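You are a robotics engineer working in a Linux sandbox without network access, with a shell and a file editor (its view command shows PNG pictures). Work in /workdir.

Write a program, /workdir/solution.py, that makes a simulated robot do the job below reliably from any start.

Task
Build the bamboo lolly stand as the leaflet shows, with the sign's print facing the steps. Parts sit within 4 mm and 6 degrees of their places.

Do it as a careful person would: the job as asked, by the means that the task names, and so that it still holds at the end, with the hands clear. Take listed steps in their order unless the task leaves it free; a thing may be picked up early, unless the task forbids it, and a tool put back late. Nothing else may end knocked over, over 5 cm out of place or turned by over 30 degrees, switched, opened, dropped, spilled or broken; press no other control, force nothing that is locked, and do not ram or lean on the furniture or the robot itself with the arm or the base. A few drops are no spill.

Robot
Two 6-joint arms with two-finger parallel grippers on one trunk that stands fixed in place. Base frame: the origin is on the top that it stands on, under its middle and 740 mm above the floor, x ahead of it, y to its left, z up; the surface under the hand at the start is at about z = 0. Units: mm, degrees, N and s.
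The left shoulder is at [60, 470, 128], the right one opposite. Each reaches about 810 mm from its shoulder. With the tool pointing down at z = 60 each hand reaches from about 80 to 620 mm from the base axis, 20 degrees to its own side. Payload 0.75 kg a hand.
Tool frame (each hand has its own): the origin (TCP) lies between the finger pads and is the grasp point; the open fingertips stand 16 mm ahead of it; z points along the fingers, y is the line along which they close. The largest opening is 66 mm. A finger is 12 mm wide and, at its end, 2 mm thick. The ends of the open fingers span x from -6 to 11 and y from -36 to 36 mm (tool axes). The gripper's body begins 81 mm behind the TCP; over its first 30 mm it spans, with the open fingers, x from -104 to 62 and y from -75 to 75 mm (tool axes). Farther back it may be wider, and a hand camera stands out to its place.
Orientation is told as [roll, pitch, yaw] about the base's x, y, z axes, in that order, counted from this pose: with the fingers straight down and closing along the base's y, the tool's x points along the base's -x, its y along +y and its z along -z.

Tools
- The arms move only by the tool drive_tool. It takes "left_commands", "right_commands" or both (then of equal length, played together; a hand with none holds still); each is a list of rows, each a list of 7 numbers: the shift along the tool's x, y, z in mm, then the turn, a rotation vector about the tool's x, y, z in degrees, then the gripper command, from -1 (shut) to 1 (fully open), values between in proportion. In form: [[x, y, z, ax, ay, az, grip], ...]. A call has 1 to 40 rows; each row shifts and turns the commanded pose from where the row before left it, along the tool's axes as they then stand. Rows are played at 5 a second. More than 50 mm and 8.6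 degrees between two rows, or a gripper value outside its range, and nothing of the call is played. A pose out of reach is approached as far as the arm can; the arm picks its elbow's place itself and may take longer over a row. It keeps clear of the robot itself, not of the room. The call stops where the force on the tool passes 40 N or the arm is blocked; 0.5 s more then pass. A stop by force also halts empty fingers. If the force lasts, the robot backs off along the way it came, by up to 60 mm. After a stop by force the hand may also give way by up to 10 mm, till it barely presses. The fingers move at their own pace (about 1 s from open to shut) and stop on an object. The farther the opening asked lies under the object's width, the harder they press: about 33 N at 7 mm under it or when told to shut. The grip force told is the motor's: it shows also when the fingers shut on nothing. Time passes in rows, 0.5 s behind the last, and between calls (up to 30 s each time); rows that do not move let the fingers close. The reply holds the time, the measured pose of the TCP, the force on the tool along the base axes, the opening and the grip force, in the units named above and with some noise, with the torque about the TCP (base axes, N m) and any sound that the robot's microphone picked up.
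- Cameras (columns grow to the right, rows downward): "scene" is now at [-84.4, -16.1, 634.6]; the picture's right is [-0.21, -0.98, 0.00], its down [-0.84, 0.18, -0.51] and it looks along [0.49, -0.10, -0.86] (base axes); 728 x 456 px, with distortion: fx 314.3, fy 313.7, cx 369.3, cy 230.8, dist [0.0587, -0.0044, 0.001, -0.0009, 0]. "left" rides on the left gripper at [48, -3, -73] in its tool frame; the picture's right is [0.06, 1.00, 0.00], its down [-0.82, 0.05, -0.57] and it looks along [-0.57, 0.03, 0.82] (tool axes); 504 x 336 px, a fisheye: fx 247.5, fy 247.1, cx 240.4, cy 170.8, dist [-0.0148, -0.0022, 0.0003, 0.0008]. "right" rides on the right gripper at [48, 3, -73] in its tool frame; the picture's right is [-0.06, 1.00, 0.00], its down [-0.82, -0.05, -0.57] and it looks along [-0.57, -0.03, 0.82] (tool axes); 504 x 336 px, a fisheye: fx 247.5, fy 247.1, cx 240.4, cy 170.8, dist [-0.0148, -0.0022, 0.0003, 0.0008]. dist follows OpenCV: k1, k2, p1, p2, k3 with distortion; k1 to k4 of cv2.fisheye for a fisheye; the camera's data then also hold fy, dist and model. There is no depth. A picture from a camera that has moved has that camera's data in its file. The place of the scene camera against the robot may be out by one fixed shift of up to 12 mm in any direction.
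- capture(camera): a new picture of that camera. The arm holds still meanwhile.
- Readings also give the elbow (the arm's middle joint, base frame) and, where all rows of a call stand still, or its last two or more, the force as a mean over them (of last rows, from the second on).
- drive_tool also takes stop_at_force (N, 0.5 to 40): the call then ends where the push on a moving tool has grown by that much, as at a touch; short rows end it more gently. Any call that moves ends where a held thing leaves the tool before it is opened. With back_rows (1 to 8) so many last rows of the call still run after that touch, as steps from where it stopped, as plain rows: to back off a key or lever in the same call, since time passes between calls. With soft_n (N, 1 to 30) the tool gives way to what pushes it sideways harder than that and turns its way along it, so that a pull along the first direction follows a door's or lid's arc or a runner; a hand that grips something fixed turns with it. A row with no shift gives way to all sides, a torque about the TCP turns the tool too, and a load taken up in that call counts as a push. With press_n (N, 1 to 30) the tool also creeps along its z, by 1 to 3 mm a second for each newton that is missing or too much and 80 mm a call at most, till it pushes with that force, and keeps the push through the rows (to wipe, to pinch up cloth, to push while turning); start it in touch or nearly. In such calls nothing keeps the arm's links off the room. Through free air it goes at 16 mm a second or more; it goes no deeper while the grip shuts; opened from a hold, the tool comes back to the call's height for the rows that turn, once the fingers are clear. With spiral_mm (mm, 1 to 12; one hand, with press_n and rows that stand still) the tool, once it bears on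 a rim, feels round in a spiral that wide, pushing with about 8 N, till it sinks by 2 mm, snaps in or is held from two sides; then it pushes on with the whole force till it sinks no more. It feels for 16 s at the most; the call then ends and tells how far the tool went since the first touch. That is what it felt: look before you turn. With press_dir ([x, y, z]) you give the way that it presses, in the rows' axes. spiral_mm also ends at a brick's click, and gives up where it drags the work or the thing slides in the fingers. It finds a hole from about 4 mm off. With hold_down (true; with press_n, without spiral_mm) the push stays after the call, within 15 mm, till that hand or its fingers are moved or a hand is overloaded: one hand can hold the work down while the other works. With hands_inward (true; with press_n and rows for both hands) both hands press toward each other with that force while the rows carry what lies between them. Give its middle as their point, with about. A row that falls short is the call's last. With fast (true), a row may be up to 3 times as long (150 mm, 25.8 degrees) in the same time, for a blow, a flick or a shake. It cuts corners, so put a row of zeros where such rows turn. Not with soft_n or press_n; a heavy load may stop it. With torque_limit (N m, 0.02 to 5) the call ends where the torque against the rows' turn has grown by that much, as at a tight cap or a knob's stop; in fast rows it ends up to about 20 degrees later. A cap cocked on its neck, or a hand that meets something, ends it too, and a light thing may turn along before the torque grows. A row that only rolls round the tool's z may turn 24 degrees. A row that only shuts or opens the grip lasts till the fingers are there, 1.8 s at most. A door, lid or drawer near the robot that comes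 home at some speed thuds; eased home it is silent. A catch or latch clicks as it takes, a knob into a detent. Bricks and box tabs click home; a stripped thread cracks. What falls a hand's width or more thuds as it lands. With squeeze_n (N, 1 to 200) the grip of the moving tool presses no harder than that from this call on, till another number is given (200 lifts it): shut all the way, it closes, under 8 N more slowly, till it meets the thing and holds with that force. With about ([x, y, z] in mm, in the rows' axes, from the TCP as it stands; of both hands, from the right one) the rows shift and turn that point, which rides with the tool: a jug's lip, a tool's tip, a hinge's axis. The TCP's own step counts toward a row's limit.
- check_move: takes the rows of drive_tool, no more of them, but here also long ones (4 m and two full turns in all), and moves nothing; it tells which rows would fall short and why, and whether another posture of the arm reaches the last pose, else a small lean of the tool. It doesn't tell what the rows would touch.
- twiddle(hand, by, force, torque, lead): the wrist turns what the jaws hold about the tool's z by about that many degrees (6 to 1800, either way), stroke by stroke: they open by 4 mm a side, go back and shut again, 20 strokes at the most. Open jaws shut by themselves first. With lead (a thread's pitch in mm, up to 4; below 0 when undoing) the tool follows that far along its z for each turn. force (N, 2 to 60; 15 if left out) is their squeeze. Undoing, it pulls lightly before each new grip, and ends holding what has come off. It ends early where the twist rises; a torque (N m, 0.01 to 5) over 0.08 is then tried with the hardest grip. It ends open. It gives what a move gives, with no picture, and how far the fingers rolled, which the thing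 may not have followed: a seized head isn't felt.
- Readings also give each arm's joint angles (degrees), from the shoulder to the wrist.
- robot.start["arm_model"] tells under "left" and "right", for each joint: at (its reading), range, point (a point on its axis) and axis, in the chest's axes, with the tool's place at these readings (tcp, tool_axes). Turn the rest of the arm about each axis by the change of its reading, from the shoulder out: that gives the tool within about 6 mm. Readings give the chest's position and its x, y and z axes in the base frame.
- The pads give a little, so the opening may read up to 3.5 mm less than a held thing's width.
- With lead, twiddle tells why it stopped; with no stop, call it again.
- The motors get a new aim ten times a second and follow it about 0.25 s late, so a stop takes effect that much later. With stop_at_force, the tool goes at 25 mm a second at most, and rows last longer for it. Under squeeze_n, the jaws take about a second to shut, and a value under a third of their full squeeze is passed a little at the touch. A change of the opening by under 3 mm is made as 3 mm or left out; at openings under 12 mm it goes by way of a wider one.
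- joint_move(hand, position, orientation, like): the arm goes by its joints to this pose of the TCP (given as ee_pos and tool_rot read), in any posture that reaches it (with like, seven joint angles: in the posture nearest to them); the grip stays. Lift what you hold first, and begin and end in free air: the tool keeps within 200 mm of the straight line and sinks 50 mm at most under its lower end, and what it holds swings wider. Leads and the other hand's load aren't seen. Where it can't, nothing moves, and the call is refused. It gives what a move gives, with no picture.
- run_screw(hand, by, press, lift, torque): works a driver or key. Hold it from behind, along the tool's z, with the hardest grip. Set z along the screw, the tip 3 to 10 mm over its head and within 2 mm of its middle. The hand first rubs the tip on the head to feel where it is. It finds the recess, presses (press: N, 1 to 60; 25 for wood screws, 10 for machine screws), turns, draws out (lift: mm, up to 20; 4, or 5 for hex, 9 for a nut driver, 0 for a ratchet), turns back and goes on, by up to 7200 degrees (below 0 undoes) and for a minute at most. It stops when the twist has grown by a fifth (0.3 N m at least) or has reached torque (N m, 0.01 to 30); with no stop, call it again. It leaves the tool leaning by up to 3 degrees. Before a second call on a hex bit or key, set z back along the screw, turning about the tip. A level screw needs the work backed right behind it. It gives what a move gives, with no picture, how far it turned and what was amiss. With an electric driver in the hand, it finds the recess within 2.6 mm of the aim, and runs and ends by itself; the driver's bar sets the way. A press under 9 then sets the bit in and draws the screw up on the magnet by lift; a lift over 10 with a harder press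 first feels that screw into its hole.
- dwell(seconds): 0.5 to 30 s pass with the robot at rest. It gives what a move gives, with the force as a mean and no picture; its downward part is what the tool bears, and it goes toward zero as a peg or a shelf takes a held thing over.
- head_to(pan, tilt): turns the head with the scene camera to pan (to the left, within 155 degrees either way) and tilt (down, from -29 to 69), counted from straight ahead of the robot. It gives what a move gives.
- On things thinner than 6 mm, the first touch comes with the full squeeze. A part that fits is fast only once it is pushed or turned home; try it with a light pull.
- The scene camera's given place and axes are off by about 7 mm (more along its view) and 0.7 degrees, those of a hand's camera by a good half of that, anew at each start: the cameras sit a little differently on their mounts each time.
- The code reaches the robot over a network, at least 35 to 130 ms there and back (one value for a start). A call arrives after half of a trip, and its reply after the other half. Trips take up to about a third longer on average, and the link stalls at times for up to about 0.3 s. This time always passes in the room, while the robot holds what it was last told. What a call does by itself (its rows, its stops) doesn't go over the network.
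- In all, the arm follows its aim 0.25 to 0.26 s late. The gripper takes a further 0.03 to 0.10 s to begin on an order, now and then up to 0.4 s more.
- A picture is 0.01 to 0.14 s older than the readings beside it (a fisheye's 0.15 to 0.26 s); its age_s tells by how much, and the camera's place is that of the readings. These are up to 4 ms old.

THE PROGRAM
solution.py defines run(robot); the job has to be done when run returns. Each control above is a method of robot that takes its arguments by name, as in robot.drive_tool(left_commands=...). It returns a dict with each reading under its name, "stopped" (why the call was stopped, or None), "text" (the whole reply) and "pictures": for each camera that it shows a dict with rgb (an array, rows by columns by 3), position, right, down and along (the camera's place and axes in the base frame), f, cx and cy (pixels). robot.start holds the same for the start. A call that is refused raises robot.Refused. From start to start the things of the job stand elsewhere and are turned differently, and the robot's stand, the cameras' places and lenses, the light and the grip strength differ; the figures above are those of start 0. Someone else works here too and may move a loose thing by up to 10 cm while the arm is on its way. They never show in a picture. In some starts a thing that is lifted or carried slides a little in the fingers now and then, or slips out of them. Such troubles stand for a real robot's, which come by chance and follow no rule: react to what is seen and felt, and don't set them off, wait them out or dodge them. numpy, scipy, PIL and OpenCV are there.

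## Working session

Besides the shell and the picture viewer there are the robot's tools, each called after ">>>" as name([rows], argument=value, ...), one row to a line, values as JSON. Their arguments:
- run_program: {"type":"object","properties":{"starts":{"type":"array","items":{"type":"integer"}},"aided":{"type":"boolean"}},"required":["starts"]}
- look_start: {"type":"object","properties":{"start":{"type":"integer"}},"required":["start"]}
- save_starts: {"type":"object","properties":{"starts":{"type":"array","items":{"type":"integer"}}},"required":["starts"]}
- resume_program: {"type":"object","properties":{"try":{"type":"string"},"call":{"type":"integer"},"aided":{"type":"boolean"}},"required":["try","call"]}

Start 0 reads:
clock: 0.0
left_ee_pos: [341.5, 94.6, 219.0]
left_tool_rot: [0.6, 0.4, 0.0]
left_force: [0.0, -1.2, 0.9]
left_wrist_torque: [0.02, 0.01, 0.02]
left_gripper_width: 65.9
left_gripper_force: 0.0
left_joint angles: [53.1, 23.6, 0.0, 58.8, 0.0, 98.4, 53.1]
left_elbow: [165.1, 329.9, 379.1]
right_ee_pos: [298.2, -191.1, 302.9]
right_tool_rot: [-0.3, 0.4, 0.1]
right_force: [0.4, 0.3, -0.7]
right_wrist_torque: [-0.02, -0.02, 0.01]
right_gripper_width: 65.9
right_gripper_force: 0.0
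right_joint angles: [49.5, 3.8, 0.0, 70.9, 0.1, 105.9, 49.3]
right_elbow: [111.9, -410.0, 423.1]
chest position: [-0.0, 0.1, 128.0]
chest axes: [[1.0, 0.0004, 0.0], [-0.0004, 1.0, 0.0], [0.0, 0.0, 1.0]]
head pan, tilt: [-12.0, 59.6]
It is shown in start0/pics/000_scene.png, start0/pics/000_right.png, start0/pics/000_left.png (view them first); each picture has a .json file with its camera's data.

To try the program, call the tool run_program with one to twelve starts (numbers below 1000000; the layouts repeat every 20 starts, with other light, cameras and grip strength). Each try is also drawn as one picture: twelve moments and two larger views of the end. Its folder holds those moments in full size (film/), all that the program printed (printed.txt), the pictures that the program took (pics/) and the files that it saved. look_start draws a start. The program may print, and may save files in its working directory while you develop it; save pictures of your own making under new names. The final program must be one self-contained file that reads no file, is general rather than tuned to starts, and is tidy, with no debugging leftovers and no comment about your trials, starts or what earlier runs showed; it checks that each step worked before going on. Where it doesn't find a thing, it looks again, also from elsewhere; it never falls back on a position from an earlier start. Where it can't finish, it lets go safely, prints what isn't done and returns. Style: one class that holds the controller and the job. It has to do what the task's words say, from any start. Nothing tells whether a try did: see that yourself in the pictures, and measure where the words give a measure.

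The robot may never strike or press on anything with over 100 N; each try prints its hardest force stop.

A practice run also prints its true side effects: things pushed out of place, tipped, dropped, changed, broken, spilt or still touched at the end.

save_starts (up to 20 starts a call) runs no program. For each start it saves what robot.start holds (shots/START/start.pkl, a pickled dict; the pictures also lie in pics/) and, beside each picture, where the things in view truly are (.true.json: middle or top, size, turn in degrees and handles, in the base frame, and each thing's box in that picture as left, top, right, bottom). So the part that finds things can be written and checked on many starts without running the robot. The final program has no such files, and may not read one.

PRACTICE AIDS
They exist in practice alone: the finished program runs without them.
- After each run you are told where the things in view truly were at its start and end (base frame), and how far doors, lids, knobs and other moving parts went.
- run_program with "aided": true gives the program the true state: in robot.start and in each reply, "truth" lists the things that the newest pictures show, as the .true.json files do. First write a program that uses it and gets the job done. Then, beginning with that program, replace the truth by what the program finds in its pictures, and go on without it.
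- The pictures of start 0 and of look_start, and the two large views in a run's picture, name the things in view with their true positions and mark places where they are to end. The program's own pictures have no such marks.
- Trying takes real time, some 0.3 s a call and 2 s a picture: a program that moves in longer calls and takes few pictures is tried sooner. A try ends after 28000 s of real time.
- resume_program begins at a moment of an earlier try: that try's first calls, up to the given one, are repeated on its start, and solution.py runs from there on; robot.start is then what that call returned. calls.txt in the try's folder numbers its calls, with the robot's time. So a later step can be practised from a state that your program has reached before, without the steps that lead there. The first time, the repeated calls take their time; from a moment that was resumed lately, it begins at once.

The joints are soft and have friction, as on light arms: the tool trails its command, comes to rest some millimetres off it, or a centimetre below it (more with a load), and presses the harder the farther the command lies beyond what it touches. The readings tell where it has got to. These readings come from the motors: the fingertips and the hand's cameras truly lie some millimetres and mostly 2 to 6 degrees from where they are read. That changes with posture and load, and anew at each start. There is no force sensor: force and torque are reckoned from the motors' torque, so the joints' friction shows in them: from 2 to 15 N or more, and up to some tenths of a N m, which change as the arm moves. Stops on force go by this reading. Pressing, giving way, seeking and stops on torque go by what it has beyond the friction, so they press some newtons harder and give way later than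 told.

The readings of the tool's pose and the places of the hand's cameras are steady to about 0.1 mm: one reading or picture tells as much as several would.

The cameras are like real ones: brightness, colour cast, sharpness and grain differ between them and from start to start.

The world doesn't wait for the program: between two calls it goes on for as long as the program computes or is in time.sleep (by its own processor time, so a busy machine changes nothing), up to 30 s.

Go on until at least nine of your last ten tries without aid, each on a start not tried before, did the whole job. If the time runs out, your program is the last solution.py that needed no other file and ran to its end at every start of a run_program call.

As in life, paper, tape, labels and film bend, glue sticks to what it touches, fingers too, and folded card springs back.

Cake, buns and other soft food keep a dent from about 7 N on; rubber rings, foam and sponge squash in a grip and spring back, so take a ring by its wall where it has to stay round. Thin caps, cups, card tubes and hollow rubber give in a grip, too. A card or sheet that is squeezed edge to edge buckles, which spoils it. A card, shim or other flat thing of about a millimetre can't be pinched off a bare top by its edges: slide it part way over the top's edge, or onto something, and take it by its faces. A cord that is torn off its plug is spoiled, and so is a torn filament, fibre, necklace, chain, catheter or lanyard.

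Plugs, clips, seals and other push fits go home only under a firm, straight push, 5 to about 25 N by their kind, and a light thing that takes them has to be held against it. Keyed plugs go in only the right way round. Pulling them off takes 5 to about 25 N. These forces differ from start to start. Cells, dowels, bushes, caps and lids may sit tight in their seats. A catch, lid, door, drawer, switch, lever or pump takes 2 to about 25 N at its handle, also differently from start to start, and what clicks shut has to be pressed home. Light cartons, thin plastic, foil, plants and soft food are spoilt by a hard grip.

```bash
cd /workdir; ls -laR . | head -50; cat start0/pics/*.json; nproc; free -g; python3 -V
```

```text
.:
total 16
drwxr-xr-x  4 agent agent 4096 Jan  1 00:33 .
drwxr-xr-x 22 root  root  4096 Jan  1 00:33 ..
drwxr-xr-x  2 agent agent 4096 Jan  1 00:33 pics
drwxr-xr-x  3 agent agent 4096 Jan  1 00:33 start0

./pics:
total 8
drwxr-xr-x 2 agent agent 4096 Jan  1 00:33 .
drwxr-xr-x 4 agent agent 4096 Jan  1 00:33 ..

./start0:
total 12
drwxr-xr-x 3 agent agent 4096 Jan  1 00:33 .
drwxr-xr-x 4 agent agent 4096 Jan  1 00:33 ..
drwxr-xr-x 2 agent agent 4096 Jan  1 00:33 pics

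./start0/pics:
total 1016
drwxr-xr-x 2 agent agent   4096 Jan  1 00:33 .
drwxr-xr-x 3 agent agent   4096 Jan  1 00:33 ..
-rw-r--r-- 1 agent agent    271 Jan  1  1970 000_left.json
-rw-r--r-- 1 agent agent 269150 Jan  1  1970 000_left.png
-rw-r--r-- 1 agent agent    275 Jan  1  1970 000_right.json
-rw-r--r-- 1 agent agent 274124 Jan  1  1970 000_right.png
-rw-r--r-- 1 agent agent    273 Jan  1  1970 000_scene.json
-rw-r--r-- 1 agent agent 474785 Jan  1  1970 000_scene.png
{"position": [295.6, 90.6, 291.9], "right": [-0.0578, 0.9983, 0.0119], "down": [0.8218, 0.0407, 0.5683], "along": [0.5667, 0.0425, -0.8228], "f": 247.5, "cx": 240.4, "cy": 170.8, "fy": 247.1, "dist": [-0.0148, -0.0022, 0.0003, 0.0008], "model": "fisheye", "age_s": 0.178}{"position": [250.3, -187.9, 377.2], "right": [0.0594, 0.9982, -0.0066], "down": [0.8214, -0.0451, 0.5686], "along": [0.5673, -0.0392, -0.8226], "f": 247.5, "cx": 240.4, "cy": 170.8, "fy": 247.1, "dist": [-0.0148, -0.0022, 0.0003, 0.0008], "model": "fisheye", "age_s": 0.221}{"position": [-84.4, -16.1, 634.6], "right": [-0.2077, -0.9782, 0.0], "down": [-0.8441, 0.1793, -0.5054], "along": [0.4944, -0.105, -0.8629], "f": 314.3, "cx": 369.3, "cy": 230.8, "fy": 313.7, "dist": [0.0587, -0.0044, 0.001, -0.0009, 0], "model": "radial", "age_s": 0.044}2
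               total        used        free      shared  buff/cache   available
Mem:               3           0           3           0           0           3
Swap:              0           0           0
Python 3.13.15
```

View /workdir/start0/pics/000_scene.png

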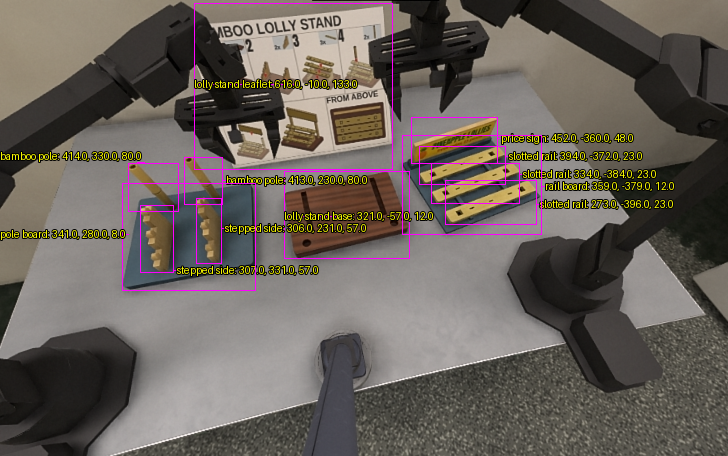

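View /workdir/start0/pics/000_right.png

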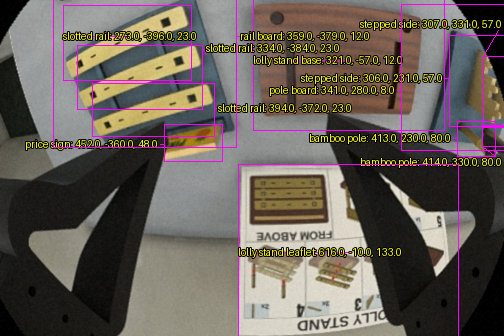

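View /workdir/start0/pics/000_left.png

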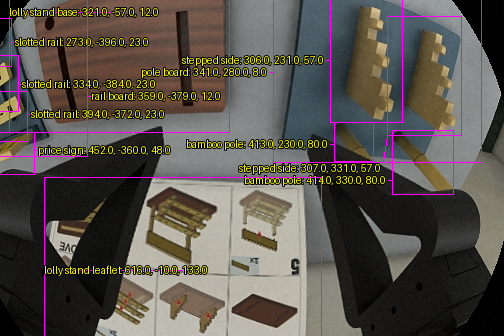

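>>> save_starts(starts=[0,1,2,3,4,5,6,7,8,9,10,11,12,13,14,15,16,17,18,19])

```text
shots/0: start.pkl, pics/000_scene.true.json, pics/000_right.true.json, pics/000_left.true.json
shots/1: start.pkl, pics/000_scene.true.json, pics/000_right.true.json, pics/000_left.true.json
shots/2: start.pkl, pics/000_scene.true.json, pics/000_right.true.json, pics/000_left.true.json
shots/3: start.pkl, pics/000_scene.true.json, pics/000_right.true.json, pics/000_left.true.json
shots/4: start.pkl, pics/000_scene.true.json, pics/000_right.true.json, pics/000_left.true.json
shots/5: start.pkl, pics/000_scene.true.json, pics/000_right.true.json, pics/000_left.true.json
shots/6: start.pkl, pics/000_scene.true.json, pics/000_right.true.json, pics/000_left.true.json
shots/7: start.pkl, pics/000_scene.true.json, pics/000_right.true.json, pics/000_left.true.json
shots/8: start.pkl, pics/000_scene.true.json, pics/000_right.true.json, pics/000_left.true.json
shots/9: start.pkl, pics/000_scene.true.json, pics/000_right.true.json, pics/000_left.true.json
shots/10: start.pkl, pics/000_scene.true.json, pics/000_right.true.json, pics/000_left.true.json
shots/11: start.pkl, pics/000_scene.true.json, pics/000_right.true.json, pics/000_left.true.json
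shots/12: start.pkl, pics/000_scene.true.json, pics/000_right.true.json, pics/000_left.true.json
shots/13: start.pkl, pics/000_scene.true.json, pics/000_right.true.json, pics/000_left.true.json
shots/14: start.pkl, pics/000_scene.true.json, pics/000_right.true.json, pics/000_left.true.json
shots/15: start.pkl, pics/000_scene.true.json, pics/000_right.true.json, pics/000_left.true.json
shots/16: start.pkl, pics/000_scene.true.json, pics/000_right.true.json, pics/000_left.true.json
shots/17: start.pkl, pics/000_scene.true.json, pics/000_right.true.json, pics/000_left.true.json
shots/18: start.pkl, pics/000_scene.true.json, pics/000_right.true.json, pics/000_left.true.json
shots/19: start.pkl, pics/000_scene.true.json, pics/000_right.true.json, pics/000_left.true.json
```

>>> look_start(start=1)

```text
clock: 0.0
left_ee_pos: [288.3, 205.9, 281.3]
left_tool_rot: [0.4, 0.2, 0.0]
left_force: [-0.2, 0.0, -0.1]
left_wrist_torque: [-0.01, 0.01, -0.02]
left_gripper_width: 66.0
left_gripper_force: 0.0
left_joint angles: [49.2, -0.8, 0.0, 80.8, -0.1, 100.5, 49.1]
left_elbow: [96.0, 428.1, 429.0]
right_ee_pos: [279.1, -79.7, 257.7]
right_tool_rot: [-0.6, 0.3, 0.0]
right_force: [0.6, -0.5, -0.2]
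right_wrist_torque: [0.0, -0.02, -0.02]
right_gripper_width: 66.0
right_gripper_force: 0.1
right_joint angles: [60.7, 19.8, 0.0, 57.2, 0.0, 103.7, 60.6]
right_elbow: [137.0, -332.1, 390.0]
chest position: [0.0, -0.1, 127.9]
chest axes: [[1.0, 0.0, 0.0], [0.0, 1.0, 0.0], [0.0, 0.0, 1.0]]
head pan, tilt: [7.7, 57.3]
pictures: runs/002_start1/pics/000_scene.png, runs/002_start1/pics/000_right.png, runs/002_start1/pics/000_left.png
```

```bash
cd /workdir; ls -R shots/0 runs; cat shots/0/pics/000_scene.true.json; echo; python3 -c "
import pickle,pprint
s=pickle.load(open('shots/0/start.pkl','rb'))
for k,v in s.items():
    if k=='pictures':
        for c,p in v.items():
            print(c,{a:(b if a!='rgb' else b.shape) for a,b in p.items()})
    else: print(k,':',v)
"; pip list 2>/dev/null
```

```text
runs:
002_start1

runs/002_start1:
pics

runs/002_start1/pics:
000_left.json
000_left.png
000_right.json
000_right.png
000_scene.json
000_scene.png

shots/0:
pics
start.pkl

shots/0/pics:
000_left.json
000_left.png
000_left.true.json
000_right.json
000_right.png
000_right.true.json
000_scene.json
000_scene.png
000_scene.true.json
{"time_s": 0.0, "things": [{"name": "lolly stand base", "centre": [321.0, -57.0, 12.0], "size": [260.0, 170.0, 24.0], "yaw": 93.0, "tilt": 0, "foot_top_z": [0.0, 24.0], "box": [284, 171, 409, 258]}, {"name": "stepped side", "centre": [307.0, 331.0, 57.0], "size": [12.0, 113.0, 103.0], "yaw": -90.0, "tilt": 0, "foot_top_z": [5.0, 108.0], "box": [140, 205, 173, 272]}, {"name": "bamboo pole", "centre": [414.0, 330.0, 80.0], "size": [18.0, 17.0, 150.0], "yaw": -90.0, "tilt": 0, "foot_top_z": [5.0, 155.0], "box": [128, 163, 178, 211]}, {"name": "stepped side", "centre": [306.0, 231.0, 57.0], "size": [12.0, 113.0, 103.0], "yaw": -90.0, "tilt": 0, "foot_top_z":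 [5.0, 108.0], "box": [196, 198, 221, 263]}, {"name": "bamboo pole", "centre": [413.0, 230.0, 80.0], "size": [18.0, 17.0, 150.0], "yaw": -90.0, "tilt": 0, "foot_top_z": [5.0, 155.0], "box": [184, 157, 222, 204]}, {"name": "slotted rail", "centre": [273.0, -396.0, 23.0], "size": [230.0, 32.0, 9.0], "yaw": -79.0, "tilt": 0, "foot_top_z": [18.0, 27.0], "box": [445, 180, 536, 224]}, {"name": "slotted rail", "centre": [334.0, -384.0, 23.0], "size": [230.0, 32.0, 9.0], "yaw": -79.0, "tilt": 0, "foot_top_z": [18.0, 27.0], "box": [431, 163, 519, 203]}, {"name": "slotted rail", "centre": [394.0, -372.0, 23.0], "size": [230.0, 32.0, 9.0], "yaw": -79.0, "tilt": 0, "foot_top_z": [18.0, 27.0], "box": [419, 146, 505, 184]}, {"name": "price sign", "centre": [452.0, -360.0, 48.0], "size": [230.0, 12.0, 73.0], "yaw": -79.0, "tilt": 0, "foot_top_z": [11.0, 84.0], "box": [411, 117, 497, 163]}, {"name": "pole board", "centre": [341.0, 280.0, 8.0], "size": [250.0, 220.0, 16.0], "yaw": -90.0, "tilt": 0, "foot_top_z": [0.0, 16.0], "box": [122, 183, 255, 290]}, {"name": "lolly stand leaflet", "centre": [616.0, -10.0, 133.0], "size": [420.0, 193.0, 265.0], "yaw": -90.0, "tilt": 0, "foot_top_z": [0.0, 265.0], "box": [194, 3, 392, 169]}, {"name": "rail board", "centre": [359.0, -379.0, 12.0], "size": [260.0, 230.0, 24.0], "yaw": -79.0, "tilt": 0, "foot_top_z": [0.0, 24.0], "box": [402, 135, 541, 234]}]}
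stopped : None
text : clock: 0.0
left_ee_pos: [341.5, 94.6, 219.0]
left_tool_rot: [0.6, 0.4, 0.0]
left_force: [0.0, -1.2, 0.9]
left_wrist_torque: [0.02, 0.01, 0.02]
left_gripper_width: 65.9
left_gripper_force: 0.0
left_joint angles: [53.1, 23.6, 0.0, 58.8, 0.0, 98.4, 53.1]
left_elbow: [165.1, 329.9, 379.1]
right_ee_pos: [298.2, -191.1, 302.9]
right_tool_rot: [-0.3, 0.4, 0.1]
right_force: [0.4, 0.3, -0.7]
right_wrist_torque: [-0.02, -0.02, 0.01]
right_gripper_width: 65.9
right_gripper_force: 0.0
right_joint angles: [49.5, 3.8, 0.0, 70.9, 0.1, 105.9, 49.3]
right_elbow: [111.9, -410.0, 423.1]
chest position: [-0.0, 0.1, 128.0]
chest axes: [[1.0, 0.0004, 0.0], [-0.0004, 1.0, 0.0], [0.0, 0.0, 1.0]]
head pan, tilt: [-12.0, 59.6]
clock : 0.0
left_ee_pos : [341.5, 94.6, 219.0]
left_tool_rot : [0.6, 0.4, 0.0]
left_force : [0.0, -1.2, 0.9]
left_wrist_torque : [0.02, 0.01, 0.02]
left_gripper_width : 65.9
left_gripper_force : 0.0
left_joint angles : [53.1, 23.6, 0.0, 58.8, 0.0, 98.4, 53.1]
left_elbow : [165.1, 329.9, 379.1]
right_ee_pos : [298.2, -191.1, 302.9]
right_tool_rot : [-0.3, 0.4, 0.1]
right_force : [0.4, 0.3, -0.7]
right_wrist_torque : [-0.02, -0.02, 0.01]
right_gripper_width : 65.9
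right_gripper_force : 0.0
right_joint angles : [49.5, 3.8, 0.0, 70.9, 0.1, 105.9, 49.3]
right_elbow : [111.9, -410.0, 423.1]
chest position : [-0.0, 0.1, 128.0]
chest axes : [[1.0, 0.0004, 0.0], [-0.0004, 1.0, 0.0], [0.0, 0.0, 1.0]]
head pan, tilt : [-12.0, 59.6]
scene {'position': array([-84.4, -16.1, 634.6]), 'right': array([-0.2077, -0.9782,  0.    ]), 'down': array([-0.8441,  0.1793, -0.5054]), 'along': array([ 0.4944, -0.105 , -0.8629]), 'f': 314.3, 'cx': 369.3, 'cy': 230.8, 'fy': 313.7, 'dist': array([ 0.0587, -0.0044,  0.001 , -0.0009,  0.    ]), 'model': 'radial', 'age_s': 0.044, 'rgb': (456, 728, 3)}
right {'position': array([ 250.3, -187.9,  377.2]), 'right': array([ 0.0594,  0.9982, -0.0066]), 'down': array([ 0.8214, -0.0451,  0.5686]), 'along': array([ 0.5673, -0.0392, -0.8226]), 'f': 247.5, 'cx': 240.4, 'cy': 170.8, 'fy': 247.1, 'dist': array([-0.0148, -0.0022,  0.0003,  0.0008]), 'model': 'fisheye', 'age_s': 0.221, 'rgb': (336, 504, 3)}
left {'position': array([295.6,  90.6, 291.9]), 'right': array([-0.0578,  0.9983,  0.0119]), 'down': array([0.8218, 0.0407, 0.5683]), 'along': array([ 0.5667,  0.0425, -0.8228]), 'f': 247.5, 'cx': 240.4, 'cy': 170.8, 'fy': 247.1, 'dist': array([-0.0148, -0.0022,  0.0003,  0.0008]), 'model': 'fisheye', 'age_s': 0.178, 'rgb': (336, 504, 3)}
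arm_model : {'left': {'at': [53.13, 23.6, 0.0, 58.79, 0.0, 98.4, 53.05], 'range': [[-175.0, 175.0], [-104.0, 70.0], [0.0, 0.0], [2.0, 178.0], [-175.0, 175.0], [-105.0, 126.0], [-175.0, 175.0]], 'point': [[60.0, 470.0, -48.0], [60.0, 470.0, 0.0], [60.0, 470.0, 0.0], [164.8, 330.3, 251.1], [283.8, 171.7, 277.6], [343.2, 92.4, 290.8], [342.4, 93.5, 186.1]], 'axis': [[0.0, 0.0, -1.0], [0.8, 0.6, 0.0], [0.0, 0.0, 0.0], [0.8, 0.6, 0.0], [-0.5947, 0.7929, -0.1324], [0.8, 0.6, -0.0001], [0.0084, -0.0111, 0.9999]], 'slides': [False, False, False, False, False, False, False], 'tcp': [341.6, 94.6, 91.1], 'tool_axes': [[-1.0, 0.0005, 0.0076], [0.0006, 0.9999, 0.0111], [-0.0076, 0.0111, -0.9999]]}, 'right': {'at': [49.46, 3.78, 0.0, 70.91, 0.12, 105.87, 49.34], 'range': [[-175.0, 175.0], [-104.0, 70.0], [0.0, 0.0], [2.0, 178.0], [-175.0, 175.0], [-105.0, 126.0], [-175.0, 175.0]], 'point': [[60.0, -470.0, -48.0], [60.0, -470.0, 0.0], [60.0, -470.0, 0.0], [111.5, -409.8, 295.5], [236.9, -263.2, 348.3], [299.6, -189.9, 374.7], [298.7, -190.6, 269.9]], 'axis': [[0.0, 0.0, 1.0], [-0.7599, 0.65, 0.0], [0.0, 0.0, 0.0], [-0.7599, 0.65, 0.0], [0.6269, 0.733, 0.2641], [-0.7603, 0.6496, 0.0021], [-0.0079, -0.0061, -1.0]], 'slides': [False, False, False, False, False, False, False], 'tcp': [298.1, -191.1, 174.9], 'tool_axes': [[-1.0, -0.0018, 0.0071], [-0.0018, 1.0, -0.0061], [-0.0071, -0.0061, -1.0]]}}
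```

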